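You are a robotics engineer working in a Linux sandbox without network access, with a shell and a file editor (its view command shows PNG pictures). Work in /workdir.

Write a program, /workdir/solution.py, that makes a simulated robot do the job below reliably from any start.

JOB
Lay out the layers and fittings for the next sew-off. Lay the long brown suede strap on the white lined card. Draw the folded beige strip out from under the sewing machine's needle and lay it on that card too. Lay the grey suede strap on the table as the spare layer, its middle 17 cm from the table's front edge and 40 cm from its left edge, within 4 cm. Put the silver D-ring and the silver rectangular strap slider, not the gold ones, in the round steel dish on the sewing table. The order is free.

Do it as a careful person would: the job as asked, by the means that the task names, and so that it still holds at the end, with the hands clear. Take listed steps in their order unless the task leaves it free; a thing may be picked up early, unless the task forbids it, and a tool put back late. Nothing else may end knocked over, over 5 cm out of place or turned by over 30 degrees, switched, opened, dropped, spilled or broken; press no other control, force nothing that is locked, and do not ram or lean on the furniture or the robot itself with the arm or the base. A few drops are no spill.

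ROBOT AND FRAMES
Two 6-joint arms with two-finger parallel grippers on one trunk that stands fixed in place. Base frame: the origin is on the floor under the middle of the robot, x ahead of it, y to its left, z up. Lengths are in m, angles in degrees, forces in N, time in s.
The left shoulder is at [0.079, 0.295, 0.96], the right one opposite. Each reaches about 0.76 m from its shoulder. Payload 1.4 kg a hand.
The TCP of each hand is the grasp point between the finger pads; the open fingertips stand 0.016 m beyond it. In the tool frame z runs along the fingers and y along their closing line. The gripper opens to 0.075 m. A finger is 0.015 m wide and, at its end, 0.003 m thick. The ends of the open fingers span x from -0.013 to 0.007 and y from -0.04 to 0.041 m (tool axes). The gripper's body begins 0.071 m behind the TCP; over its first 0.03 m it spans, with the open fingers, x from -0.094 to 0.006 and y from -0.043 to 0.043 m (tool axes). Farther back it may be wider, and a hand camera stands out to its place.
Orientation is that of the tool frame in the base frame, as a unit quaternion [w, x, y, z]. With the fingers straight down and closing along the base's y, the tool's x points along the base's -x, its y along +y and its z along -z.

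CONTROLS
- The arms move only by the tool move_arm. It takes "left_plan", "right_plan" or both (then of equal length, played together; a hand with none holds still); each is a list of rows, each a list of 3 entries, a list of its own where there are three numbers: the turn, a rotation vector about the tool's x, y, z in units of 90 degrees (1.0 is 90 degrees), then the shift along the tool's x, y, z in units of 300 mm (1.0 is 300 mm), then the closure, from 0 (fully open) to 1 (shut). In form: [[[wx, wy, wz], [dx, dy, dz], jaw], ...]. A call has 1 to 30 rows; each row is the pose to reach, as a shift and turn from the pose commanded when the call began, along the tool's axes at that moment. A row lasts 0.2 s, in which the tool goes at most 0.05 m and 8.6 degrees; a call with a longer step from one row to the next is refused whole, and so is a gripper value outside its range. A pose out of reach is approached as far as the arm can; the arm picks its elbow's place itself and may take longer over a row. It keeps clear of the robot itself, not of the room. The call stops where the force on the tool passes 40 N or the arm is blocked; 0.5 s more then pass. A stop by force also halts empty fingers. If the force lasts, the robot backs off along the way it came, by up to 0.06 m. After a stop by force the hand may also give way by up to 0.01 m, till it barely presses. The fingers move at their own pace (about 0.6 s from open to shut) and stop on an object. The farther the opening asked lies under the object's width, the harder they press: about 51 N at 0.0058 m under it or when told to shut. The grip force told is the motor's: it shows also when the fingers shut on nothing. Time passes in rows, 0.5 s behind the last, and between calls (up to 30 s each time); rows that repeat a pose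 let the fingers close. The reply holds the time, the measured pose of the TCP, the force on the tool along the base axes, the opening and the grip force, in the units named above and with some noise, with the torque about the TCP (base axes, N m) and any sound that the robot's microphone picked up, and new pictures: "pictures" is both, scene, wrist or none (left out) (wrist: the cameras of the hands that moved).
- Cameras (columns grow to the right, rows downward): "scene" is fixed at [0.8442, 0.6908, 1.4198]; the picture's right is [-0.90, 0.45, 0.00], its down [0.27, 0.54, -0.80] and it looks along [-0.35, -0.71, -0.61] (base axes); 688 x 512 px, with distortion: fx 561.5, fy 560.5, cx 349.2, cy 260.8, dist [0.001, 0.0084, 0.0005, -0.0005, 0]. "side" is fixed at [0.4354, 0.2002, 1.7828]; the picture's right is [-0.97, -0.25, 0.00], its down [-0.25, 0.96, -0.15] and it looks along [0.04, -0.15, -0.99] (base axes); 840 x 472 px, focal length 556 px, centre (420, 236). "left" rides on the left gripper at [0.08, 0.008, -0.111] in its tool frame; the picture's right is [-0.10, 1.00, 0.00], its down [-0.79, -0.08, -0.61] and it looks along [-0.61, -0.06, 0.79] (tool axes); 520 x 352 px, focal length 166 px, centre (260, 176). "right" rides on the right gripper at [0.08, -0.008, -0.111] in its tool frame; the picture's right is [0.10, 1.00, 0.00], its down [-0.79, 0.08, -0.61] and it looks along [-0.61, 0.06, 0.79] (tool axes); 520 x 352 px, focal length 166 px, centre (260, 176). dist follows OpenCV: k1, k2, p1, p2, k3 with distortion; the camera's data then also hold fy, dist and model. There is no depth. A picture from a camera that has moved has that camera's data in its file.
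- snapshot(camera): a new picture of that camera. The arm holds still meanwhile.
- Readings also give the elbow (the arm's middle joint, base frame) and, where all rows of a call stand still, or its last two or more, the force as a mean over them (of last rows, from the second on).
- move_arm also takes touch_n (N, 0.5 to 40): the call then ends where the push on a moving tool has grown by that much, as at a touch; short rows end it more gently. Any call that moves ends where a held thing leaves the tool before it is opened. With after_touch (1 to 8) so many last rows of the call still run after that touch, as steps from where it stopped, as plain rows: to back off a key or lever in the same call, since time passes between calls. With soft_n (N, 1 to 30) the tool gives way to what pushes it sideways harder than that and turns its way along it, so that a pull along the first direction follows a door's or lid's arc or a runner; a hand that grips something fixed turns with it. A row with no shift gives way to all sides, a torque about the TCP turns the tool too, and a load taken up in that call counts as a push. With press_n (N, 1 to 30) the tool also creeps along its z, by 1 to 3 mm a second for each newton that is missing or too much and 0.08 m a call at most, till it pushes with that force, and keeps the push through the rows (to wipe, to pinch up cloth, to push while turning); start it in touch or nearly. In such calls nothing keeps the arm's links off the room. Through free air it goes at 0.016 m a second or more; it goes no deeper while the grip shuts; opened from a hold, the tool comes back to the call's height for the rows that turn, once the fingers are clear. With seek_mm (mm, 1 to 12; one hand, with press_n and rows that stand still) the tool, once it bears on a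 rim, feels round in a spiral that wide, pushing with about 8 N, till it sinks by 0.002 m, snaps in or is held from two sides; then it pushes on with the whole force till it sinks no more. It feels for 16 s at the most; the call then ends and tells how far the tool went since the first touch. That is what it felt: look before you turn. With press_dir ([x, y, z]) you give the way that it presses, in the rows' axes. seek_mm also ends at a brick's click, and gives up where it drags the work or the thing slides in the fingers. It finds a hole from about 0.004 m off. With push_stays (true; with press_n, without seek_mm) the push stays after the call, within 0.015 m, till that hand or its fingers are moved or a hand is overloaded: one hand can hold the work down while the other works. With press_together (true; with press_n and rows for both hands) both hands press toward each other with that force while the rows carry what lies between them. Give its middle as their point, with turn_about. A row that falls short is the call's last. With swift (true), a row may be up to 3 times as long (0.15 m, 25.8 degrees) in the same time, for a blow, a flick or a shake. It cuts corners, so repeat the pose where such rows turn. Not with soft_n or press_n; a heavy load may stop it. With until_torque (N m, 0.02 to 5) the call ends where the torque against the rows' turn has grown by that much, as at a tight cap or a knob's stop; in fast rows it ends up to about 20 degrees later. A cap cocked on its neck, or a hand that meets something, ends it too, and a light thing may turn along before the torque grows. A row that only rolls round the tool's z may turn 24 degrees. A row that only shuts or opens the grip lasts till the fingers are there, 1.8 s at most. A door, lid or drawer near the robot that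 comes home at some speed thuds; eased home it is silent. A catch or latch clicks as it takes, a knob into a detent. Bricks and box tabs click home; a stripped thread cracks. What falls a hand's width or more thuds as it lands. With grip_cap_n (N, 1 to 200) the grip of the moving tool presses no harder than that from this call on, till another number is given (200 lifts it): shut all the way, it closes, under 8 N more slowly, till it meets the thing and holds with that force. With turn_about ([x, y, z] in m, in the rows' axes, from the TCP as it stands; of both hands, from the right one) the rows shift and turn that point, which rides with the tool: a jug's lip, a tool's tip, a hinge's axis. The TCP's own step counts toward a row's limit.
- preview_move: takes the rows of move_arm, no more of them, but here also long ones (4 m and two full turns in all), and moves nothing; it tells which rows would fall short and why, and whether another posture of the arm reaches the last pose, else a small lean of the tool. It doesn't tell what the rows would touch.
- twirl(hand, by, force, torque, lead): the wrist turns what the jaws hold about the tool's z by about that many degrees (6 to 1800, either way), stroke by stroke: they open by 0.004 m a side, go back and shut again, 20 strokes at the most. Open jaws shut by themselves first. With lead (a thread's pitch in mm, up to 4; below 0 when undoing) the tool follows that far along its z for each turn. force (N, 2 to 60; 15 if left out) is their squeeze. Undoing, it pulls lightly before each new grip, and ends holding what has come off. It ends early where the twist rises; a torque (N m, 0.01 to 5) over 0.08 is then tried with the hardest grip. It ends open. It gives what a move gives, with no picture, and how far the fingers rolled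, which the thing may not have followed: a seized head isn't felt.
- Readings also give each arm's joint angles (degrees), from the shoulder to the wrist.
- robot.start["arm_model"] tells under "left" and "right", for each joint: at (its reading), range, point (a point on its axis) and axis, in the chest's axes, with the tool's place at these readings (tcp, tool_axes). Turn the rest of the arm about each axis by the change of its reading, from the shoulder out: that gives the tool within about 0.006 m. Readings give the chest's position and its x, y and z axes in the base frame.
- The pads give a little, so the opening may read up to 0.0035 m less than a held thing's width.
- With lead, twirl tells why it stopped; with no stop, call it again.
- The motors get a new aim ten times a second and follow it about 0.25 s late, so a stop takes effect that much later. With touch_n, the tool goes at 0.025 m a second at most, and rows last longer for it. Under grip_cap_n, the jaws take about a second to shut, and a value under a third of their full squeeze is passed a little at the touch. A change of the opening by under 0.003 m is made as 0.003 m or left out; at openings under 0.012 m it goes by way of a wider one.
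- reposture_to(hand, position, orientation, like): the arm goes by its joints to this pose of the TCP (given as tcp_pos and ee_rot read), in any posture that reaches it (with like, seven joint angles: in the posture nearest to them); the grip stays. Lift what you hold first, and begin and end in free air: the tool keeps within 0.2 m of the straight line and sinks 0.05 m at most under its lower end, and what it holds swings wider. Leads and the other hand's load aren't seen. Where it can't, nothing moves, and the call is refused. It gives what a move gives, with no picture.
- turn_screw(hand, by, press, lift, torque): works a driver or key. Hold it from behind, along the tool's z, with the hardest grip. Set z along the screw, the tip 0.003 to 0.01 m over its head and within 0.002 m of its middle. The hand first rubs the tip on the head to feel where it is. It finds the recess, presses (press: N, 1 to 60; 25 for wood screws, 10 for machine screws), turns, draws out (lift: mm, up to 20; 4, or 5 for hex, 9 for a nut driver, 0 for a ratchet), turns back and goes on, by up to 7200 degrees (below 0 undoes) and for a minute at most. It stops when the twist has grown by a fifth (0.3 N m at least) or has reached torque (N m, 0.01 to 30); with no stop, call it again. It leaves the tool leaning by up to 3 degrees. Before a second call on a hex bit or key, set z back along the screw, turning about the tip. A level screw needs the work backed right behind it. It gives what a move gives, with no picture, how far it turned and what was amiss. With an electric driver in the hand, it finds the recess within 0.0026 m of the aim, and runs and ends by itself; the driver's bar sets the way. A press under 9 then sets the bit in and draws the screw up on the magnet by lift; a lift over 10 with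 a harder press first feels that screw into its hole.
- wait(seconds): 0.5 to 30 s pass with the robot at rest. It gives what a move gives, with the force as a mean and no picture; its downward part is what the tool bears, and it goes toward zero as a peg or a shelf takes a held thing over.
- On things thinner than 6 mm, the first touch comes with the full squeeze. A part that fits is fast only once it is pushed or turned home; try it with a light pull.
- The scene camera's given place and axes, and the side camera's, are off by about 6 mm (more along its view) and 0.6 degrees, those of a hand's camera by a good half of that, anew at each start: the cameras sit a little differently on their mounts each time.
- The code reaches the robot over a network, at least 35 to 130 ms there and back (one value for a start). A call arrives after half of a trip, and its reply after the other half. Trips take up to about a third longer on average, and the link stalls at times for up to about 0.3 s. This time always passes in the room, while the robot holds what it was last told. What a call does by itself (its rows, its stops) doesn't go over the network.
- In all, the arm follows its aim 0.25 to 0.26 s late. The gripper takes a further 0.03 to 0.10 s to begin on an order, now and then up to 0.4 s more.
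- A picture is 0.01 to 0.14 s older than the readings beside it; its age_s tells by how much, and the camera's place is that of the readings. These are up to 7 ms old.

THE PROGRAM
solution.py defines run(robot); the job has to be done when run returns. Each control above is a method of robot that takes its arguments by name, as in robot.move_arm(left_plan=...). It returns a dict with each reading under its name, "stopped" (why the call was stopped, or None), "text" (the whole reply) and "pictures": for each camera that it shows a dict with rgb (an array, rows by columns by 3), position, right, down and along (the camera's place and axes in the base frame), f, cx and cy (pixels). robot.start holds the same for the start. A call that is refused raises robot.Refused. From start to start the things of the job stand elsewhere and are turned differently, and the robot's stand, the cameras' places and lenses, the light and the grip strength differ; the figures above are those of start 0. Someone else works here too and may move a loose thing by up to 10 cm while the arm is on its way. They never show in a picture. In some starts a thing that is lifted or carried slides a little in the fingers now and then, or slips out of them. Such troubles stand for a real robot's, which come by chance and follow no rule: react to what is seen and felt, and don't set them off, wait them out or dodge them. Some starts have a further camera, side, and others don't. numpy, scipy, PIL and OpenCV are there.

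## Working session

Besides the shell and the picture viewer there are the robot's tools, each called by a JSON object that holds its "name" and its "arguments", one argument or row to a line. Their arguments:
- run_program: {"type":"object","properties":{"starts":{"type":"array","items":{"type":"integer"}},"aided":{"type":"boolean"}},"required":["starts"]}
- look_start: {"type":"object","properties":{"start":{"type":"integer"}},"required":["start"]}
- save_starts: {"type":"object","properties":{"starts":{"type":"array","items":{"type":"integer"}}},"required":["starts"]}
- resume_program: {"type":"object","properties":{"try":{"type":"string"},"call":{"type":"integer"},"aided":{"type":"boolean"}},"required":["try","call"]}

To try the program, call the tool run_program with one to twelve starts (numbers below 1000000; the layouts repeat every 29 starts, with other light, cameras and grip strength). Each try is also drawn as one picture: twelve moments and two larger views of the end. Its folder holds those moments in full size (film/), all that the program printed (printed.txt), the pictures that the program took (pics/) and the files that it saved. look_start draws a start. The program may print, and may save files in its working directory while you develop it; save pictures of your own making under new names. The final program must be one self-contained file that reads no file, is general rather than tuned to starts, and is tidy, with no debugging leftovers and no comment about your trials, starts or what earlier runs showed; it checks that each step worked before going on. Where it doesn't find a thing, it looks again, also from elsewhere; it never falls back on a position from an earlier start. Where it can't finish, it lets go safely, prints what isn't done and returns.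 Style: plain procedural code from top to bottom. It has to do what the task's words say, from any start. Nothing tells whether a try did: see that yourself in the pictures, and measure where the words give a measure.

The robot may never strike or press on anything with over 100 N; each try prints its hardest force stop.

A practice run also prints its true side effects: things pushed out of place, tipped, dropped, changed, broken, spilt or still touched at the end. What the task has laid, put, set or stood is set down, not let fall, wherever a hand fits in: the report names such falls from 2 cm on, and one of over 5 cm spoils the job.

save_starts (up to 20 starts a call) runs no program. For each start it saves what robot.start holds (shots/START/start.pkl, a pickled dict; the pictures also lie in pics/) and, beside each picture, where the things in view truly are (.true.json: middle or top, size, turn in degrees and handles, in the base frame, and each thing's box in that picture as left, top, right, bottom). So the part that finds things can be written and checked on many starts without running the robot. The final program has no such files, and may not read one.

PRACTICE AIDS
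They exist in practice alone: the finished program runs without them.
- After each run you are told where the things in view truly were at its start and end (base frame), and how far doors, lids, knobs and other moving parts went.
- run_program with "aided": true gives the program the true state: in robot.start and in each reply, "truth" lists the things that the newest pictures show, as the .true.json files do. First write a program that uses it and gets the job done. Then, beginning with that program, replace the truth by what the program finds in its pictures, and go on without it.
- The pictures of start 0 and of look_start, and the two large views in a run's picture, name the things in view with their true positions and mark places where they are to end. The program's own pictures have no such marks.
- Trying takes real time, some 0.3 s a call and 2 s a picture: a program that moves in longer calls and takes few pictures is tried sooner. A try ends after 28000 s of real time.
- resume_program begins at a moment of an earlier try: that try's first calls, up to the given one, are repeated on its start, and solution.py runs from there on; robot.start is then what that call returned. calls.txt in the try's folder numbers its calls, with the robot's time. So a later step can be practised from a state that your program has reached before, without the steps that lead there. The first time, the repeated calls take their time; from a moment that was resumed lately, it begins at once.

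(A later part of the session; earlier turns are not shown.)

{"name": "run_program", "arguments": {
  "starts": [217,223,224,225,226,227,228,229,230,231],
  "aided": true
}}

```text
start 217: the program ran to its end; ended at 354 s after 216 calls; force stops 0; side effects: none; picture: runs/032_start217/film.png
truly, at the start (base frame, m): suede strap middle [0.55, 0.21, 0.761], its own corners [[0.474, 0.227, 0.763], [0.477, 0.182, 0.761], [0.626, 0.193, 0.761], [0.623, 0.238, 0.763]], 100% lying open; job card middle [0.542, 0.044, 0.76], turned 7.0 degrees; folded suede strip middle [0.802, -0.05, 0.83], its own corners [[0.857, -0.031, 0.859], [0.857, -0.069, 0.859], [0.855, -0.069, 0.861], [0.855, -0.032, 0.861]], 45% lying open; suede strap middle [0.531, 0.399, 0.761], its own corners [[0.458, 0.427, 0.763], [0.454, 0.382, 0.761], [0.603, 0.37, 0.761], [0.607, 0.415, 0.763]], 100% lying open; sewing table front top [0.51, -0.15, 0.76], turned -90.0 degrees; D-ring middle [0.539, -0.165, 0.762], turned -102.0 degrees; fittings dish middle [0.476, -0.319, 0.781], turned -121.0 degrees; strap slider middle [0.625, -0.113, 0.762], turned -143.0 degrees; zigzag slider middle [0.751, -0.15, 1.001], slid to 0.0 (shut 0.0, open 0.036)
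truly, at the end (base frame, m): suede strap middle [0.547, 0.064, 0.767], its own corners [[0.47, 0.078, 0.77], [0.475, 0.034, 0.774], [0.623, 0.051, 0.761], [0.617, 0.095, 0.761]], 100% lying open; job card middle [0.547, 0.043, 0.76], turned 7.0 degrees; folded suede strip middle [0.551, 0.025, 0.77], its own corners [[0.607, 0.042, 0.797], [0.606, 0.004, 0.797], [0.604, 0.005, 0.798], [0.606, 0.042, 0.797]], 45% lying open; suede strap middle [0.551, 0.214, 0.765], its own corners [[0.476, 0.235, 0.765], [0.477, 0.19, 0.764], [0.626, 0.193, 0.765], [0.626, 0.238, 0.765]], 100% lying open; sewing table front top [0.51, -0.15, 0.76], turned -90.0 degrees; D-ring middle [0.476, -0.295, 0.776], turned -109.0 degrees; fittings dish middle [0.476, -0.319, 0.781], turned -121.0 degrees; strap slider middle [0.476, -0.338, 0.776], turned -110.0 degrees
truly, parts that move: zigzag slider slides from 0 (shut) to 36 (open) mm: 0 at the start, 0 to 0 on the way, 0 at the end; leather clip jaw turns from 0 (shut) to 28 (open) degrees: -0 at the start, -0 to -0 on the way, -0 at the end; slide plate slides from 0 (shut) to 50 (open) mm: 0 at the start, 0 to 0 on the way, 0 at the end; thread tension dial turns from 0 (shut) to 240 (open) degrees: -0 at the start, -0 to -0 on the way, 0 at the end; needle bar slides from -24 (shut) to 10 (open) mm: -0 at the start, -0 to -0 on the way, -0 at the end; presser foot slides from 0 (shut) to 12 (open) mm: 11.4 at the start, 11.4 to 11.7 on the way, 11.7 at the end; thread take-up lever turns from -25 (shut) to 60 (open) degrees: 0 at the start, 0 to 0.1 on the way, 0.1 at the end; stitch length dial turns from 0 (shut) to 250 (open) degrees: 200 at the start, 200 to 200 on the way, 200 at the end
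All is laid out.

start 223: the program ran to its end; ended at 347 s after 224 calls; force stops 0; side effects: none; picture: runs/032_start223/film.png
truly, at the start (base frame, m): suede strap middle [0.45, 0.21, 0.761], its own corners [[0.374, 0.227, 0.763], [0.377, 0.182, 0.761], [0.526, 0.193, 0.761], [0.523, 0.238, 0.763]], 100% lying open; job card middle [0.423, 0.059, 0.76], turned 35.0 degrees; folded suede strip middle [0.702, -0.05, 0.83], its own corners [[0.757, -0.031, 0.859], [0.757, -0.069, 0.859], [0.755, -0.069, 0.861], [0.755, -0.032, 0.861]], 45% lying open; suede strap middle [0.431, 0.399, 0.761], its own corners [[0.358, 0.427, 0.763], [0.354, 0.382, 0.761], [0.503, 0.37, 0.761], [0.507, 0.415, 0.763]], 100% lying open; sewing table front top [0.41, -0.15, 0.76], turned -90.0 degrees; D-ring middle [0.323, -0.094, 0.762], turned 63.0 degrees; fittings dish middle [0.436, -0.348, 0.781], turned 51.0 degrees; strap slider middle [0.532, -0.094, 0.762], turned -118.0 degrees; zigzag slider middle [0.651, -0.15, 1.001], slid to 0.0 (shut 0.0, open 0.036); thread tension dial middle [0.66, -0.088, 0.926], turned to -0.0 degrees (shut 0.0, open 240.0); stitch length dial middle [0.652, -0.272, 0.972], turned to 200.0 degrees (shut 0.0, open 250.0); reverse button middle [0.655, -0.272, 0.917], slid to -0.0 (shut 0.0, open 0.007); drop feed knob middle [0.643, -0.255, 0.832], turned to 0.0 degrees (shut 0.0, open 90.0); power switch middle [0.655, -0.282, 0.882], slid to 0.02 (shut 0.0, open 0.02); bobbin winder latch middle [0.679, -0.274, 1.051], slid to 0.0 (shut 0.0, open 0.008); foot pressure knob middle [0.708, -0.049, 1.054], turned to 90.0 degrees (shut 0.0, open 180.0)
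truly, at the end (base frame, m): suede strap middle [0.408, 0.077, 0.767], its own corners [[0.334, 0.054, 0.761], [0.359, 0.017, 0.761], [0.482, 0.1, 0.767], [0.457, 0.137, 0.769]], 100% lying open; job card middle [0.426, 0.061, 0.76], turned 35.0 degrees; folded suede strip middle [0.437, 0.024, 0.77], its own corners [[0.49, 0.061, 0.785], [0.501, 0.025, 0.784], [0.501, 0.025, 0.786], [0.489, 0.061, 0.786]], 46% lying open; suede strap middle [0.448, 0.212, 0.764], its own corners [[0.373, 0.236, 0.764], [0.373, 0.191, 0.764], [0.522, 0.188, 0.765], [0.523, 0.233, 0.765]], 100% lying open; sewing table front top [0.41, -0.15, 0.76], turned -90.0 degrees; D-ring middle [0.436, -0.323, 0.776], turned 61.0 degrees; fittings dish middle [0.436, -0.348, 0.781], turned 51.0 degrees; strap slider middle [0.433, -0.366, 0.776], turned -120.0 degrees; stitch length dial middle [0.652, -0.272, 0.972], turned to 200.0 degrees (shut 0.0, open 250.0); reverse button middle [0.655, -0.272, 0.917], slid to -0.0 (shut 0.0, open 0.007); suede brush middle [0.6, -0.65, 0.776], turned -10.0 degrees; speed pedal middle [0.658, -0.51, 0.793], turned to -0.0 degrees (shut 0.0, open 10.0); hand wheel middle [0.7, -0.343, 0.99], turned to -0.1 degrees (shut 0.0, open 360.0); power switch middle [0.655, -0.282, 0.882], slid to 0.02 (shut 0.0, open 0.02); bobbin winder latch middle [0.679, -0.274, 1.051], slid to 0.0 (shut 0.0, open 0.008); foot control middle [0.66, -0.51, 0.771], turned -90.0 degrees
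truly, parts that move: zigzag slider slides from 0 (shut) to 36 (open) mm: 0 at the start, 0 to 0 on the way, 0 at the end; thread tension dial turns from 0 (shut) to 240 (open) degrees: -0 at the start, -0 to -0 on the way, 0 at the end; stitch length dial turns from 0 (shut) to 250 (open) degrees: 200 at the start, 200 to 200 on the way, 200 at the end; reverse button slides from 0 (shut) to 7 (open) mm: -0 at the start, -0 to -0 on the way, -0 at the end; drop feed knob turns from 0 (shut) to 90 (open) degrees: 0 at the start, 0 to 0 on the way, 0 at the end; power switch slides from 0 (shut) to 20 (open) mm: 20 at the start, 20 to 20 on the way, 20 at the end; bobbin winder latch slides from 0 (shut) to 8 (open) mm: 0 at the start, 0 to 0 on the way, 0 at the end; foot pressure knob turns from 0 (shut) to 180 (open) degrees: 90 at the start, 90 to 90 on the way, 90 at the end
All is laid out.

start 224: the program ran to its end; ended at 378 s after 228 calls; force stops 0; side effects: none; picture: runs/032_start224/film.png
truly, at the start (base frame, m): suede strap middle [0.55, 0.21, 0.761], its own corners [[0.474, 0.227, 0.763], [0.477, 0.182, 0.761], [0.626, 0.193, 0.761], [0.623, 0.238, 0.763]], 100% lying open; job card middle [0.477, -0.046, 0.76], turned -22.0 degrees; folded suede strip middle [0.802, -0.05, 0.83], its own corners [[0.857, -0.031, 0.859], [0.857, -0.069, 0.859], [0.855, -0.069, 0.861], [0.855, -0.032, 0.861]], 45% lying open; suede strap middle [0.531, 0.399, 0.761], its own corners [[0.458, 0.427, 0.763], [0.454, 0.382, 0.761], [0.603, 0.37, 0.761], [0.607, 0.415, 0.763]], 100% lying open; sewing table front top [0.51, -0.15, 0.76], turned -90.0 degrees; D-ring middle [0.489, -0.23, 0.762], turned 123.0 degrees; fittings dish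 middle [0.509, -0.392, 0.781], turned -40.0 degrees; strap slider middle [0.527, -0.129, 0.762], turned 150.0 degrees
truly, at the end (base frame, m): suede strap middle [0.486, -0.029, 0.77], its own corners [[0.429, 0.023, 0.771], [0.409, -0.016, 0.779], [0.542, -0.081, 0.761], [0.561, -0.041, 0.761]], 99% lying open; job card middle [0.477, -0.047, 0.76], turned -22.0 degrees; folded suede strip middle [0.467, -0.062, 0.771], its own corners [[0.525, -0.075, 0.796], [0.505, -0.107, 0.798], [0.503, -0.107, 0.799], [0.523, -0.075, 0.796]], 44% lying open; suede strap middle [0.547, 0.209, 0.764], its own corners [[0.473, 0.232, 0.763], [0.473, 0.187, 0.763], [0.622, 0.186, 0.765], [0.622, 0.231, 0.765]], 100% lying open; sewing table front top [0.51, -0.15, 0.76], turned -90.0 degrees; D-ring middle [0.509, -0.368, 0.776], turned 121.0 degrees; fittings dish middle [0.509, -0.392, 0.781], turned -40.0 degrees; strap slider middle [0.508, -0.412, 0.776], turned 121.0 degrees
truly, parts that move: leather clip jaw turns from 0 (shut) to 28 (open) degrees: -0 at the start, -0 to -0 on the way, -0 at the end; slide plate slides from 0 (shut) to 50 (open) mm: 0 at the start, 0 to 0 on the way, 0 at the end; thread tension dial turns from 0 (shut) to 240 (open) degrees: -0 at the start, -0 to -0 on the way, 0 at the end; presser foot slides from 0 (shut) to 12 (open) mm: 11.4 at the start, 11.4 to 11.7 on the way, 11.7 at the end; zigzag slider slides from 0 (shut) to 36 (open) mm: 0 at the start, 0 to 0 on the way, 0 at the end; foot pressure knob turns from 0 (shut) to 180 (open) degrees: 90 at the start, 90 to 90 on the way, 90 at the end; presser foot lever turns from 0 (shut) to 85 (open) degrees: 81.1 at the start, 81.1 to 83.3 on the way, 83.3 at the end; stitch length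 dial turns from 0 (shut) to 250 (open) degrees: 200 at the start, 200 to 200 on the way, 200 at the end
All is laid out.

start 225: the program ran to its end; ended at 368 s after 225 calls; force stops 0; side effects: none; picture: runs/032_start225/film.png
truly, at the start (base frame, m): suede strap middle [0.5, 0.21, 0.761], its own corners [[0.424, 0.227, 0.763], [0.427, 0.182, 0.761], [0.576, 0.193, 0.761], [0.573, 0.238, 0.763]], 100% lying open; job card middle [0.542, 0.077, 0.76], turned 78.0 degrees; folded suede strip middle [0.752, -0.05, 0.83], its own corners [[0.807, -0.031, 0.859], [0.807, -0.069, 0.859], [0.805, -0.069, 0.861], [0.805, -0.032, 0.861]], 45% lying open; suede strap middle [0.481, 0.399, 0.761], its own corners [[0.408, 0.427, 0.763], [0.404, 0.382, 0.761], [0.553, 0.37, 0.761], [0.557, 0.415, 0.763]], 100% lying open; sewing table front top [0.46, -0.15, 0.76], turned -90.0 degrees; D-ring middle [0.412, -0.009, 0.762], turned 66.0 degrees; fittings dish middle [0.491, -0.399, 0.781], turned -167.0 degrees; strap slider middle [0.575, -0.25, 0.762], turned 24.0 degrees; zigzag slider middle [0.701, -0.15, 1.001], slid to 0.0 (shut 0.0, open 0.036); stitch length dial middle [0.702, -0.272, 0.972], turned to 200.0 degrees (shut 0.0, open 250.0); thread tension dial middle [0.71, -0.088, 0.926], turned to -0.0 degrees (shut 0.0, open 240.0); reverse button middle [0.705, -0.272, 0.917], slid to -0.0 (shut 0.0, open 0.007); doubled suede offcut middle [0.673, 0.225, 0.762], its own corners [[0.729, 0.252, 0.761], [0.733, 0.208, 0.761], [0.724, 0.209, 0.762], [0.719, 0.253, 0.762]], 55% lying open; drop feed knob middle [0.693, -0.255, 0.832], turned to 0.0 degrees (shut 0.0, open 90.0); doubled suede offcut middle [0.689, 0.149, 0.762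], its own corners [[0.735, 0.198, 0.761], [0.754, 0.161, 0.761], [0.749, 0.155, 0.762], [0.73, 0.193, 0.762]], 55% lying open; power switch middle [0.705, -0.282, 0.882], slid to 0.02 (shut 0.0, open 0.02)
truly, at the end (base frame, m): suede strap middle [0.525, 0.081, 0.769], its own corners [[0.485, 0.014, 0.771], [0.529, 0.003, 0.774], [0.563, 0.147, 0.761], [0.52, 0.157, 0.761]], 99% lying open; job card middle [0.544, 0.08, 0.76], turned 79.0 degrees; folded suede strip middle [0.564, 0.066, 0.77], its own corners [[0.562, 0.126, 0.796], [0.597, 0.116, 0.797], [0.596, 0.115, 0.797], [0.56, 0.125, 0.796]], 45% lying open; suede strap middle [0.496, 0.213, 0.764], its own corners [[0.421, 0.235, 0.762], [0.421, 0.19, 0.762], [0.57, 0.19, 0.766], [0.57, 0.235, 0.766]], 100% lying open; sewing table front top [0.46, -0.15, 0.76], turned -90.0 degrees; D-ring middle [0.491, -0.373, 0.776], turned 61.0 degrees; fittings dish middle [0.491, -0.399, 0.781], turned -167.0 degrees; strap slider middle [0.49, -0.418, 0.776], turned 20.0 degrees; stitch length dial middle [0.702, -0.272, 0.972], turned to 200.0 degrees (shut 0.0, open 250.0)
truly, parts that move: zigzag slider slides from 0 (shut) to 36 (open) mm: 0 at the start, 0 to 0 on the way, 0 at the end; stitch length dial turns from 0 (shut) to 250 (open) degrees: 200 at the start, 200 to 200 on the way, 200 at the end; thread tension dial turns from 0 (shut) to 240 (open) degrees: -0 at the start, -0 to -0 on the way, 0 at the end; reverse button slides from 0 (shut) to 7 (open) mm: -0 at the start, -0 to -0 on the way, -0 at the end; drop feed knob turns from 0 (shut) to 90 (open) degrees: 0 at the start, 0 to 0 on the way, 0 at the end; power switch slides from 0 (shut) to 20 (open) mm: 20 at the start, 20 to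 20 on the way, 20 at the end; leather clip jaw turns from 0 (shut) to 28 (open) degrees: -0 at the start, -0 to -0 on the way, -0 at the end; slide plate slides from 0 (shut) to 50 (open) mm: 0 at the start, 0 to 0 on the way, 0 at the end
All is laid out.

start 226: the program ran to its end; ended at 356 s after 227 calls; force stops 0; side effects: none; picture: runs/032_start226/film.png
truly, at the start (base frame, m): suede strap middle [0.5, 0.26, 0.761], its own corners [[0.424, 0.277, 0.763], [0.427, 0.232, 0.761], [0.576, 0.243, 0.761], [0.573, 0.288, 0.763]], 100% lying open; job card middle [0.456, 0.129, 0.76], turned -20.0 degrees; folded suede strip middle [0.752, 0.0, 0.83], its own corners [[0.807, 0.019, 0.859], [0.807, -0.019, 0.859], [0.805, -0.019, 0.861], [0.805, 0.018, 0.861]], 45% lying open; suede strap middle [0.481, 0.449, 0.761], its own corners [[0.408, 0.477, 0.763], [0.404, 0.432, 0.761], [0.553, 0.42, 0.761], [0.557, 0.465, 0.763]], 100% lying open; sewing table front top [0.46, -0.1, 0.76], turned -90.0 degrees; D-ring middle [0.555, 0.102, 0.762], turned -165.0 degrees; fittings dish middle [0.459, -0.104, 0.781], turned -45.0 degrees; strap slider middle [0.472, 0.04, 0.762], turned 115.0 degrees; zigzag slider middle [0.701, -0.1, 1.001], slid to 0.0 (shut 0.0, open 0.036); thread tension dial middle [0.71, -0.038, 0.926], turned to -0.0 degrees (shut 0.0, open 240.0)
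truly, at the end (base frame, m): suede strap middle [0.466, 0.148, 0.769], its own corners [[0.403, 0.193, 0.772], [0.388, 0.151, 0.774], [0.529, 0.103, 0.761], [0.543, 0.146, 0.761]], 99% lying open; job card middle [0.456, 0.13, 0.76], turned -20.0 degrees; folded suede strip middle [0.459, 0.105, 0.773], its own corners [[0.521, 0.1, 0.789], [0.508, 0.066, 0.789], [0.507, 0.07, 0.804], [0.52, 0.104, 0.797]], 46% lying open; suede strap middle [0.494, 0.266, 0.767], its own corners [[0.42, 0.288, 0.762], [0.42, 0.243, 0.761], [0.568, 0.244, 0.77], [0.568, 0.288, 0.77]], 98% lying open; sewing table front top [0.46, -0.1, 0.76], turned -90.0 degrees; D-ring middle [0.428, -0.04, 0.776], turned -170.0 degrees; fittings dish middle [0.427, -0.06, 0.781], turned -44.0 degrees; strap slider middle [0.425, -0.077, 0.776], turned 49.0 degrees; suede brush middle [0.65, -0.6, 0.776], turned -10.0 degrees
truly, parts that move: zigzag slider slides from 0 (shut) to 36 (open) mm: 0 at the start, 0 to 0 on the way, 0 at the end; thread tension dial turns from 0 (shut) to 240 (open) degrees: -0 at the start, -0 to -0 on the way, 0 at the end; slide plate slides from 0 (shut) to 50 (open) mm: 0 at the start, 0 to 0 on the way, 0 at the end; leather clip jaw turns from 0 (shut) to 28 (open) degrees: -0 at the start, -0 to -0 on the way, -0 at the end; presser foot thumb screw turns from 0 (shut) to 90 (open) degrees: 0 at the start, 0 to 0 on the way, 0 at the end; presser foot slides from 0 (shut) to 12 (open) mm: 11.4 at the start, 11.4 to 11.7 on the way, 11.7 at the end; needle bar slides from -24 (shut) to 10 (open) mm: -0 at the start, -0 to -0 on the way, -0 at the end; foot pressure knob turns from 0 (shut) to 180 (open) degrees: 90 at the start, 90 to 90 on the way, 90 at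 the end
All is laid out.

start 227: the program ran to its end; ended at 376 s after 233 calls; force stops 0; side effects: none; picture: runs/032_start227/film.png
truly, at the start (base frame, m): suede strap middle [0.55, 0.21, 0.761], its own corners [[0.474, 0.227, 0.763], [0.477, 0.182, 0.761], [0.626, 0.193, 0.761], [0.623, 0.238, 0.763]], 100% lying open; job card middle [0.509, 0.089, 0.76], turned 158.0 degrees; folded suede strip middle [0.802, -0.05, 0.83], its own corners [[0.857, -0.031, 0.859], [0.857, -0.069, 0.859], [0.855, -0.069, 0.861], [0.855, -0.032, 0.861]], 45% lying open; suede strap middle [0.531, 0.399, 0.761], its own corners [[0.458, 0.427, 0.763], [0.454, 0.382, 0.761], [0.603, 0.37, 0.761], [0.607, 0.415, 0.763]], 100% lying open; sewing table front top [0.51, -0.15, 0.76], turned -90.0 degrees; D-ring middle [0.406, -0.15, 0.762], turned 93.0 degrees; fittings dish middle [0.539, -0.303, 0.781], turned -146.0 degrees; strap slider middle [0.526, -0.056, 0.762], turned 17.0 degrees; zigzag slider middle [0.751, -0.15, 1.001], slid to 0.0 (shut 0.0, open 0.036)
truly, at the end (base frame, m): suede strap middle [0.515, 0.112, 0.767], its own corners [[0.455, 0.161, 0.761], [0.438, 0.119, 0.761], [0.576, 0.064, 0.766], [0.592, 0.106, 0.769]], 100% lying open; job card middle [0.51, 0.09, 0.76], turned 159.0 degrees; folded suede strip middle [0.492, 0.072, 0.772], its own corners [[0.555, 0.064, 0.786], [0.539, 0.03, 0.786], [0.538, 0.029, 0.795], [0.554, 0.063, 0.796]], 46% lying open; suede strap middle [0.546, 0.211, 0.765], its own corners [[0.471, 0.231, 0.762], [0.472, 0.186, 0.761], [0.621, 0.19, 0.769], [0.62, 0.235, 0.767]], 100% lying open; sewing table front top [0.51, -0.15, 0.76], turned -90.0 degrees; D-ring middle [0.539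, -0.279, 0.776], turned 78.0 degrees; fittings dish middle [0.539, -0.303, 0.781], turned -146.0 degrees; strap slider middle [0.536, -0.324, 0.776], turned 10.0 degrees
truly, parts that move: zigzag slider slides from 0 (shut) to 36 (open) mm: 0 at the start, 0 to 0 on the way, 0 at the end; slide plate slides from 0 (shut) to 50 (open) mm: 0 at the start, 0 to 0 on the way, 0 at the end; presser foot thumb screw turns from 0 (shut) to 90 (open) degrees: 0 at the start, 0 to 0 on the way, 0 at the end; leather clip jaw turns from 0 (shut) to 28 (open) degrees: -0 at the start, -0 to -0 on the way, -0 at the end; thread tension dial turns from 0 (shut) to 240 (open) degrees: -0 at the start, -0 to -0 on the way, 0 at the end; presser foot slides from 0 (shut) to 12 (open) mm: 11.4 at the start, 11.4 to 11.7 on the way, 11.7 at the end; presser foot lever turns from 0 (shut) to 85 (open) degrees: 81.1 at the start, 81.1 to 83.1 on the way, 83.1 at the end; foot pressure knob turns from 0 (shut) to 180 (open) degrees: 90 at the start, 90 to 90 on the way, 90 at the end
All is laid out.

start 228: the program ran to its end; ended at 374 s after 231 calls; force stops 0; side effects: none; picture: runs/032_start228/film.png
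truly, at the start (base frame, m): suede strap middle [0.5, 0.26, 0.761], its own corners [[0.424, 0.277, 0.763], [0.427, 0.232, 0.761], [0.576, 0.243, 0.761], [0.573, 0.288, 0.763]], 100% lying open; job card middle [0.572, 0.083, 0.76], turned -22.0 degrees; folded suede strip middle [0.752, 0.0, 0.83], its own corners [[0.807, 0.019, 0.859], [0.807, -0.019, 0.859], [0.805, -0.019, 0.861], [0.805, 0.018, 0.861]], 45% lying open; suede strap middle [0.481, 0.449, 0.761], its own corners [[0.408, 0.477, 0.763], [0.404, 0.432, 0.761], [0.553, 0.42, 0.761], [0.557, 0.465, 0.763]], 100% lying open; sewing table front top [0.46, -0.1, 0.76], turned -90.0 degrees; D-ring middle [0.442, 0.111, 0.762], turned 90.0 degrees; fittings dish middle [0.472, -0.105, 0.781], turned 138.0 degrees; strap slider middle [0.403, 0.067, 0.762], turned -167.0 degrees; doubled suede offcut middle [0.673, 0.275, 0.762], its own corners [[0.729, 0.302, 0.761], [0.733, 0.258, 0.761], [0.724, 0.259, 0.762], [0.719, 0.303, 0.762]], 55% lying open; doubled suede offcut middle [0.689, 0.199, 0.762], its own corners [[0.735, 0.248, 0.761], [0.754, 0.211, 0.761], [0.749, 0.205, 0.762], [0.73, 0.243, 0.762]], 55% lying open; zigzag slider middle [0.701, -0.1, 1.001], slid to 0.0 (shut 0.0, open 0.036); doubled suede offcut middle [0.678, 0.345, 0.762], its own corners [[0.74, 0.382, 0.761], [0.75, 0.343, 0.761], [0.739, 0.337, 0.762], [0.731, 0.376, 0.762]], 56% lying open; thread tension dial middle [0.71, -0.038, 0.926], turned to -0.0 degrees (shut 0.0, open 240.0)
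truly, at the end (base frame, m): suede strap middle [0.581, 0.102, 0.764], its own corners [[0.521, 0.151, 0.762], [0.503, 0.11, 0.761], [0.642, 0.053, 0.764], [0.658, 0.095, 0.768]], 100% lying open; job card middle [0.576, 0.081, 0.76], turned -22.0 degrees; folded suede strip middle [0.573, 0.05, 0.771], its own corners [[0.619, 0.086, 0.797], [0.632, 0.05, 0.797], [0.631, 0.048, 0.797], [0.619, 0.083, 0.798]], 45% lying open; suede strap middle [0.501, 0.261, 0.767], its own corners [[0.426, 0.282, 0.764], [0.428, 0.237, 0.763], [0.575, 0.239, 0.769], [0.575, 0.284, 0.768]], 100% lying open; sewing table front top [0.46, -0.1, 0.76], turned -90.0 degrees; D-ring middle [0.477, -0.089, 0.776], turned 90.0 degrees; fittings dish middle [0.472, -0.105, 0.781], turned 138.0 degrees; strap slider middle [0.471, -0.13, 0.776], turned -171.0 degrees; suede brush middle [0.65, -0.6, 0.776], turned -10.0 degrees
truly, parts that move: zigzag slider slides from 0 (shut) to 36 (open) mm: 0 at the start, 0 to 0 on the way, 0 at the end; thread tension dial turns from 0 (shut) to 240 (open) degrees: -0 at the start, -0 to -0 on the way, 0 at the end; slide plate slides from 0 (shut) to 50 (open) mm: 0 at the start, 0 to 0 on the way, 0 at the end; leather clip jaw turns from 0 (shut) to 28 (open) degrees: -0 at the start, -0 to -0 on the way, -0 at the end; presser foot thumb screw turns from 0 (shut) to 90 (open) degrees: 0 at the start, 0 to 0 on the way, 0 at the end; needle bar slides from -24 (shut) to 10 (open) mm: -0 at the start, -0 to -0 on the way, -0 at the end; presser foot slides from 0 (shut) to 12 (open) mm: 11.4 at the start, 11.4 to 11.7 on the way, 11.7 at the end; thread take-up lever turns from -25 (shut) to 60 (open) degrees: 0 at the start, 0 to 0.1 on the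 way, 0.1 at the end
All is laid out.

start 229: the program ran to its end; ended at 387 s after 230 calls; force stops 0; side effects: none; picture: runs/032_start229/film.png
truly, at the start (base frame, m): suede strap middle [0.5, 0.21, 0.761], its own corners [[0.424, 0.227, 0.763], [0.427, 0.182, 0.761], [0.576, 0.193, 0.761], [0.573, 0.238, 0.763]], 100% lying open; job card middle [0.561, 0.056, 0.76], turned 109.0 degrees; folded suede strip middle [0.752, -0.05, 0.83], its own corners [[0.807, -0.031, 0.859], [0.807, -0.069, 0.859], [0.805, -0.069, 0.861], [0.805, -0.032, 0.861]], 45% lying open; suede strap middle [0.481, 0.399, 0.761], its own corners [[0.408, 0.427, 0.763], [0.404, 0.382, 0.761], [0.553, 0.37, 0.761], [0.557, 0.415, 0.763]], 100% lying open; sewing table front top [0.46, -0.15, 0.76], turned -90.0 degrees; D-ring middle [0.393, -0.005, 0.762], turned 85.0 degrees; fittings dish middle [0.481, -0.255, 0.781], turned -35.0 degrees; strap slider middle [0.48, -0.112, 0.762], turned 102.0 degrees; zigzag slider middle [0.701, -0.15, 1.001], slid to 0.0 (shut 0.0, open 0.036); thread tension dial middle [0.71, -0.088, 0.926], turned to -0.0 degrees (shut 0.0, open 240.0); stitch length dial middle [0.702, -0.272, 0.972], turned to 200.0 degrees (shut 0.0, open 250.0); reverse button middle [0.705, -0.272, 0.917], slid to -0.0 (shut 0.0, open 0.007); drop feed knob middle [0.693, -0.255, 0.832], turned to 0.0 degrees (shut 0.0, open 90.0); power switch middle [0.705, -0.282, 0.882], slid to 0.02 (shut 0.0, open 0.02)
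truly, at the end (base frame, m): suede strap middle [0.546, 0.055, 0.771], its own corners [[0.547, 0.132, 0.776], [0.505, 0.121, 0.766], [0.547, -0.022, 0.761], [0.589, -0.01, 0.77]], 98% lying open; job card middle [0.562, 0.055, 0.76], turned 109.0 degrees; folded suede strip middle [0.586, 0.062, 0.77], its own corners [[0.621, 0.015, 0.797], [0.586, 0.003, 0.796], [0.586, 0.004, 0.797], [0.621, 0.017, 0.798]], 45% lying open; suede strap middle [0.501, 0.21, 0.764], its own corners [[0.426, 0.233, 0.762], [0.426, 0.188, 0.763], [0.575, 0.187, 0.765], [0.576, 0.232, 0.765]], 100% lying open; sewing table front top [0.46, -0.15, 0.76], turned -90.0 degrees; D-ring middle [0.479, -0.235, 0.776], turned 80.0 degrees; fittings dish middle [0.481, -0.255, 0.781], turned -35.0 degrees; strap slider middle [0.481, -0.278, 0.776], turned 101.0 degrees
truly, parts that move: zigzag slider slides from 0 (shut) to 36 (open) mm: 0 at the start, 0 to 0 on the way, 0 at the end; thread tension dial turns from 0 (shut) to 240 (open) degrees: -0 at the start, -0 to -0 on the way, 0 at the end; stitch length dial turns from 0 (shut) to 250 (open) degrees: 200 at the start, 200 to 200 on the way, 200 at the end; reverse button slides from 0 (shut) to 7 (open) mm: -0 at the start, -0 to -0 on the way, -0 at the end; drop feed knob turns from 0 (shut) to 90 (open) degrees: 0 at the start, 0 to 0 on the way, 0 at the end; power switch slides from 0 (shut) to 20 (open) mm: 20 at the start, 20 to 20 on the way, 20 at the end; leather clip jaw turns from 0 (shut) to 28 (open) degrees: -0 at the start, -0 to -0 on the way, -0 at the end; slide plate slides from 0 (shut) to 50 (open) mm: 0 at the start, 0 to 0 on the way, 0 at the end
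All is laid out.

start 230: the program ran to its end; ended at 343 s after 219 calls; force stops 0; side effects: none; picture: runs/032_start230/film.png
truly, at the start (base frame, m): suede strap middle [0.5, 0.21, 0.761], its own corners [[0.424, 0.227, 0.763], [0.427, 0.182, 0.761], [0.576, 0.193, 0.761], [0.573, 0.238, 0.763]], 100% lying open; job card middle [0.492, -0.056, 0.76], turned 146.0 degrees; folded suede strip middle [0.752, -0.05, 0.83], its own corners [[0.807, -0.031, 0.859], [0.807, -0.069, 0.859], [0.805, -0.069, 0.861], [0.805, -0.032, 0.861]], 45% lying open; suede strap middle [0.481, 0.399, 0.761], its own corners [[0.408, 0.427, 0.763], [0.404, 0.382, 0.761], [0.553, 0.37, 0.761], [0.557, 0.415, 0.763]], 100% lying open; sewing table front top [0.46, -0.15, 0.76], turned -90.0 degrees; D-ring middle [0.389, -0.16, 0.762], turned 153.0 degrees; fittings dish middle [0.452, -0.355, 0.781], turned -67.0 degrees; strap slider middle [0.532, -0.216, 0.762], turned 32.0 degrees; stitch length dial middle [0.702, -0.272, 0.972], turned to 200.0 degrees (shut 0.0, open 250.0); zigzag slider middle [0.701, -0.15, 1.001], slid to 0.0 (shut 0.0, open 0.036); reverse button middle [0.705, -0.272, 0.917], slid to -0.0 (shut 0.0, open 0.007); power switch middle [0.705, -0.282, 0.882], slid to 0.02 (shut 0.0, open 0.02); drop feed knob middle [0.693, -0.255, 0.832], turned to 0.0 degrees (shut 0.0, open 90.0); bobbin winder latch middle [0.729, -0.274, 1.051], slid to 0.0 (shut 0.0, open 0.008); thread tension dial middle [0.71, -0.088, 0.926], turned to -0.0 degrees (shut 0.0, open 240.0); hand wheel middle [0.75, -0.343, 0.99], turned to -0.0 degrees (shut 0.0, open 360.0)
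truly, at the end (base frame, m): suede strap middle [0.505, -0.038, 0.769], its own corners [[0.455, 0.021, 0.771], [0.431, -0.016, 0.775], [0.555, -0.097, 0.761], [0.579, -0.058, 0.761]], 100% lying open; job card middle [0.494, -0.057, 0.76], turned 146.0 degrees; folded suede strip middle [0.487, -0.072, 0.77], its own corners [[0.541, -0.095, 0.797], [0.517, -0.123, 0.797], [0.517, -0.121, 0.798], [0.541, -0.093, 0.797]], 46% lying open; suede strap middle [0.497, 0.211, 0.764], its own corners [[0.423, 0.232, 0.763], [0.423, 0.187, 0.763], [0.572, 0.189, 0.766], [0.572, 0.233, 0.765]], 100% lying open; sewing table front top [0.46, -0.15, 0.76], turned -90.0 degrees; D-ring middle [0.451, -0.33, 0.776], turned 150.0 degrees; fittings dish middle [0.452, -0.355, 0.781], turned -67.0 degrees; strap slider middle [0.451, -0.373, 0.776], turned 30.0 degrees; stitch length dial middle [0.702, -0.272, 0.972], turned to 200.0 degrees (shut 0.0, open 250.0)
truly, parts that move: stitch length dial turns from 0 (shut) to 250 (open) degrees: 200 at the start, 200 to 200 on the way, 200 at the end; zigzag slider slides from 0 (shut) to 36 (open) mm: 0 at the start, 0 to 0 on the way, 0 at the end; reverse button slides from 0 (shut) to 7 (open) mm: -0 at the start, -0 to -0 on the way, -0 at the end; power switch slides from 0 (shut) to 20 (open) mm: 20 at the start, 20 to 20 on the way, 20 at the end; drop feed knob turns from 0 (shut) to 90 (open) degrees: 0 at the start, 0 to 0 on the way, 0 at the end; bobbin winder latch slides from 0 (shut) to 8 (open) mm: 0 at the start, 0 to 0 on the way, 0 at the end; thread tension dial turns from 0 (shut) to 240 (open) degrees: -0 at the start, -0 to -0 on the way, 0 at the end; hand wheel turns from 0 (shut) to 360 (open) degrees: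 -0 at the start, -0.1 to -0 on the way, -0.1 at the end
All is laid out.

start 231: the program ran to its end; ended at 359 s after 225 calls; force stops 0; side effects: none; picture: runs/032_start231/film.png
truly, at the start (base frame, m): suede strap middle [0.5, 0.21, 0.761], its own corners [[0.424, 0.227, 0.763], [0.427, 0.182, 0.761], [0.576, 0.193, 0.761], [0.573, 0.238, 0.763]], 100% lying open; job card middle [0.463, -0.003, 0.76], turned 112.0 degrees; folded suede strip middle [0.752, -0.05, 0.83], its own corners [[0.807, -0.031, 0.859], [0.807, -0.069, 0.859], [0.805, -0.069, 0.861], [0.805, -0.032, 0.861]], 45% lying open; suede strap middle [0.481, 0.399, 0.761], its own corners [[0.408, 0.427, 0.763], [0.404, 0.382, 0.761], [0.553, 0.37, 0.761], [0.557, 0.415, 0.763]], 100% lying open; sewing table front top [0.46, -0.15, 0.76], turned -90.0 degrees; D-ring middle [0.393, -0.187, 0.762], turned -67.0 degrees; fittings dish middle [0.512, -0.313, 0.781], turned -146.0 degrees; strap slider middle [0.394, -0.116, 0.762], turned 167.0 degrees
truly, at the end (base frame, m): suede strap middle [0.49, 0.007, 0.767], its own corners [[0.488, 0.084, 0.761], [0.445, 0.07, 0.761], [0.492, -0.071, 0.767], [0.534, -0.056, 0.769]], 100% lying open; job card middle [0.464, -0.002, 0.76], turned 112.0 degrees; folded suede strip middle [0.444, -0.013, 0.772], its own corners [[0.403, 0.031, 0.796], [0.438, 0.047, 0.796], [0.435, 0.047, 0.801], [0.402, 0.031, 0.8]], 46% lying open; suede strap middle [0.498, 0.213, 0.765], its own corners [[0.423, 0.235, 0.762], [0.423, 0.19, 0.761], [0.572, 0.189, 0.769], [0.572, 0.234, 0.767]], 100% lying open; sewing table front top [0.46, -0.15, 0.76], turned -90.0 degrees; D-ring middle [0.511, -0.291, 0.776], turned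 -70.0 degrees; fittings dish middle [0.512, -0.313, 0.781], turned -146.0 degrees; strap slider middle [0.512, -0.336, 0.776], turned -170.0 degrees
truly, parts that move: leather clip jaw turns from 0 (shut) to 28 (open) degrees: -0 at the start, -0 to -0 on the way, -0 at the end; slide plate slides from 0 (shut) to 50 (open) mm: 0 at the start, 0 to 0 on the way, 0 at the end; thread tension dial turns from 0 (shut) to 240 (open) degrees: -0 at the start, -0 to -0 on the way, 0 at the end; presser foot slides from 0 (shut) to 12 (open) mm: 11.4 at the start, 11.4 to 11.7 on the way, 11.7 at the end; zigzag slider slides from 0 (shut) to 36 (open) mm: 0 at the start, 0 to 0 on the way, 0 at the end; foot pressure knob turns from 0 (shut) to 180 (open) degrees: 90 at the start, 90 to 90 on the way, 90 at the end; presser foot lever turns from 0 (shut) to 85 (open) degrees: 81.1 at the start, 81.1 to 83.2 on the way, 83.1 at the end; stitch length dial turns from 0 (shut) to 250 (open) degrees: 200 at the start, 200 to 200 on the way, 200 at the end
All is laid out.
```

```bash
cd /workdir/dev; python3 score.py 032; grep -c PRINT ../runs/032*/say.txt; python3 jumps.py 032 2>&1 | tail -12
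```

```text
032_start217 bro: strip 1,-14 card 1/0° | gre: strip 2,-18 brown 3,21 card 5/0° | end: strip 2,-18 brown 3,21 card 5/0°
032_start223 bro: strip -2,-17 card 3/0° | gre: strip -12,-37 brown -6,23 card 3/0° | end: strip -12,-37 brown -6,23 card 3/0°
032_start224 bro: strip -4,-18 card 1/0° | gre: strip -4,-18 brown 2,20 card 1/0° | end: strip -4,-18 brown 2,20 card 1/0°
032_start225 bro: strip -6,-21 card 3/0° | gre: strip -10,-22 brown -3,19 card 3/0° | end: strip -10,-22 brown -3,19 card 3/0°
032_start226 bro: strip 10,-16 card 1/0° | gre: strip 11,-22 brown 3,20 card 1/0° | end: strip 11,-22 brown 3,20 card 1/0°
032_start227 bro: strip 11,17 card 1/1° | gre: strip 10,23 brown 3,-22 card 1/1° | end: strip 10,23 brown 3,-22 card 1/1°
032_start228 bro: strip 3,-19 card 0/0° | gre: strip 9,-30 brown -3,21 card 4/0° | end: strip 9,-30 brown -3,21 card 4/0°
032_start229 bro: strip -1,-23 card 1/0° | gre: strip -1,-25 brown 5,15 card 1/0° | end: strip -1,-25 brown 5,15 card 1/0°
032_start230 bro: strip -2,17 card 2/0° | gre: strip -3,16 brown 2,-22 card 2/0° | end: strip -3,16 brown 2,-22 card 2/0°
032_start231 bro: strip -3,16 card 1/0° | gre: strip -3,23 brown -1,-27 card 1/0° | end: strip -3,23 brown -1,-27 card 1/0°
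../runs/032_start217/say.txt:1
../runs/032_start223/say.txt:1
../runs/032_start224/say.txt:1
../runs/032_start225/say.txt:1
../runs/032_start226/say.txt:1
../runs/032_start227/say.txt:1
../runs/032_start228/say.txt:1
../runs/032_start229/say.txt:1
../runs/032_start230/say.txt:1
../runs/032_start231/say.txt:1
032_start226 dish 54mm calls 23-26 t 52-59 during survey
032_start227 strap slider 68mm calls 71-74 t 140-147 during strap slider
```

View /workdir/runs/032_start223/film.png

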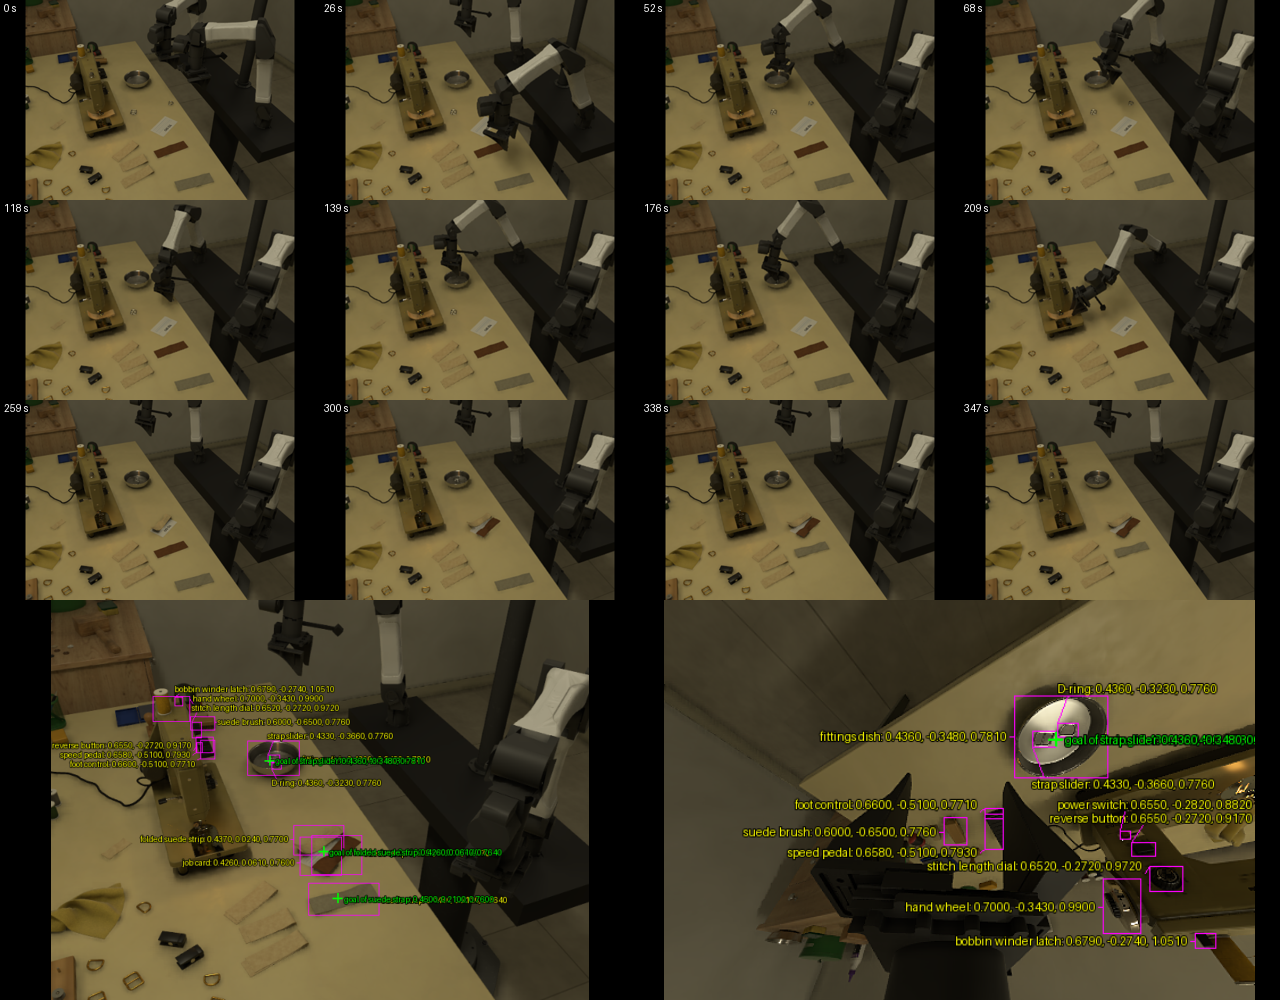

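```bash
cd /workdir/dev; sed -n '/===== beige/,$p' ../runs/032_start223/say.txt; cat zz.py; cat calls.py
```

```text
108 ===== beige strip
108 pinch beige strip right cost 0.1 tilt 64 offset -0.051
117 touch [0.0033 0.0016 0.0026] 2 0.014
118 gap 0.0368 6.7 [0.0029 0.0022 0.0027]
122 drawn 0.0362 [-0.0688  0.0006  0.0061]
125 pinch beige strip right cost 0.1 tilt 40 offset -0.029
132 touch [ 0.0007  0.0007 -0.0022] 0 0.003
133 gap 0.0048 53.0 [ 0.002   0.0014 -0.0018]
136   find side card (array([0.419, 0.061, 0.602]), 0.92)
136 lay cost 0.1 tilt 40 heading 34
139   find right card (array([0.419, 0.061, 0.602]), 0.87)
147 touch [0.0026 0.0034 0.004 ] 2 0.018
150 release 0.0048 [0.0019 0.0025 0.0091]
154   find scene beige strip (array([0.425, 0.05 , 0.675]), 0.67)
154   find scene card (array([0.419, 0.061, 0.602]), 0.72)
154 ===== brown strap
154 pinch brown strap left cost 0.0 tilt 5 offset 0.000
157   find left brown strap (array([0.447, 0.211, 0.072]), 0.82)
157 pinch brown strap left cost 0.0 tilt 5 offset 0.000
165 touch [ 0.0003 -0.0002  0.0026] 2 0.009
166 gap 0.0028 53.6 [ 0.0027 -0.0001  0.0025]
168   find side card (array([0.419, 0.061, 0.602]), 0.67)
169 lay cost 0.0 tilt 5 heading 34
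172   find left card (array([0.419, 0.061, 0.602]), 0.24)
173   find side card (array([0.419, 0.061, 0.602]), 0.0)
174   find scene card (array([0.419, 0.061, 0.602]), 0.36)
183 touch [ 0.0005 -0.      0.0029] 2 0.014
185 release 0.0028 [-0.0003  0.0011  0.0083]
189   find scene brown strap (array([0.403, 0.077, 0.57 ]), 0.82)
189   find scene card (array([0.419, 0.061, 0.602]), 0.59)
189 ===== grey strap
189 pinch grey strap left cost 0.0 tilt 5 offset 0.000
193   find left grey strap (array([ 0.427,  0.402, -0.085]), 0.91)
193 pinch grey strap left cost 0.0 tilt 5 offset 0.000
201 touch [0.0016 0.0006 0.0027] 2 0.011
202 gap 0.005 52.6 [ 0.0029 -0.0027  0.0036]
203 lay cost 0.0 tilt 5 heading 0
212 touch [0.0015 0.0001 0.0044] 2 0.014
214 release 0.0048 [0.0011 0.0009 0.01  ]
218   find scene grey strap (array([ 0.443,  0.214, -0.032]), 0.97)
218 ===== final
219   find scene beige strip (array([0.428, 0.032, 0.36 ]), 0.68)
219   find scene brown strap (array([0.401, 0.075, 0.57 ]), 0.78)
219   find scene card (array([0.419, 0.061, 0.602]), 0.6)
220   find scene grey strap (array([ 0.443,  0.214, -0.032]), 0.96)
224   find right dish (array([ 0.429, -0.344, -0.032]), np.float64(0.89))
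224   in dish D-ring (array([ 0.43 , -0.321,  0.936]), 0.67)
224   find right dish (array([ 0.429, -0.344, -0.032]), np.float64(0.89))
224   in dish strap slider (array([ 0.425, -0.364,  1.041]), 0.76)
225 PRINT All is laid out.
225 cpu 98 real 902
# zz.py RUN:idx ... [crop x0,y0,x1,y1]  zoomed crops of hand pictures
import sys; sys.path.insert(0,'/workdir/dev')
from common import *
ims=[]; box=(180,90,340,210); k=3; cache={}; cols=3
for a in sys.argv[1:]:
    if a.startswith('box='): box=tuple(map(int,a[4:].split(','))); continue
    if a.startswith('k='): k=float(a[2:]); continue
    if a.startswith('cols='): cols=int(a[5:]); continue
    run,idx=a.split(':')
    if run not in cache: cache[run]=pickle.load(open(glob.glob('/workdir/runs/'+run+'*')[0]+'/log.pkl','rb'))
    L=cache[run]
    for i in map(int,idx.split(',')):
        while L[i][0]!='snapshot': i+=1
        (c,p),=L[i][2]['pictures'].items()
        im=np.clip(p['rgb'][box[1]:box[3],box[0]:box[2]]*1.35,0,255).astype(np.uint8)
        im=cv2.resize(im,None,fx=k,fy=k,interpolation=cv2.INTER_CUBIC)
        cv2.putText(im,'%s %d %s'%(run[-2:],i,c),(5,18),0,0.6,(255,255,255),2); ims.append(im)
save('a.png',tile(ims,cols))
from t_see import *
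run=glob.glob('/workdir/runs/'+sys.argv[1]+'*')[0]; L=pickle.load(open(run+'/log.pkl','rb'))
np.set_printoptions(suppress=True,linewidth=200)
prev=L[0][2]; W=None
for i,(n,k,r,snap) in enumerate(L):
    if snap: W=snap
    if n=='move_arm':
        h='left' if 'left_plan' in k else 'right'; rows=k[h+'_plan']
        if int(sys.argv[2])<=i<=int(sys.argv[3]):
            _,R=read_pose({'reading':prev},h); d=R@np.array(rows[-1][1])*300
            W['reading']=r; tip,tool=pose_of(W,h)
            print(i,h[0],len(rows),'cmd',d.round(1),'got',((np.array(r[h+'_tcp_pos'])-prev[h+'_tcp_pos'])*1000).round(1),'tip',(tip*1000).round(1),'F',r[h+'_force'],'gap',r[h+'_finger_gap'],r[h+'_finger_force'],{a:b for a,b in k.items() if 'plan' not in a},(r['stopped'] or '')[:70])
        prev=r
```

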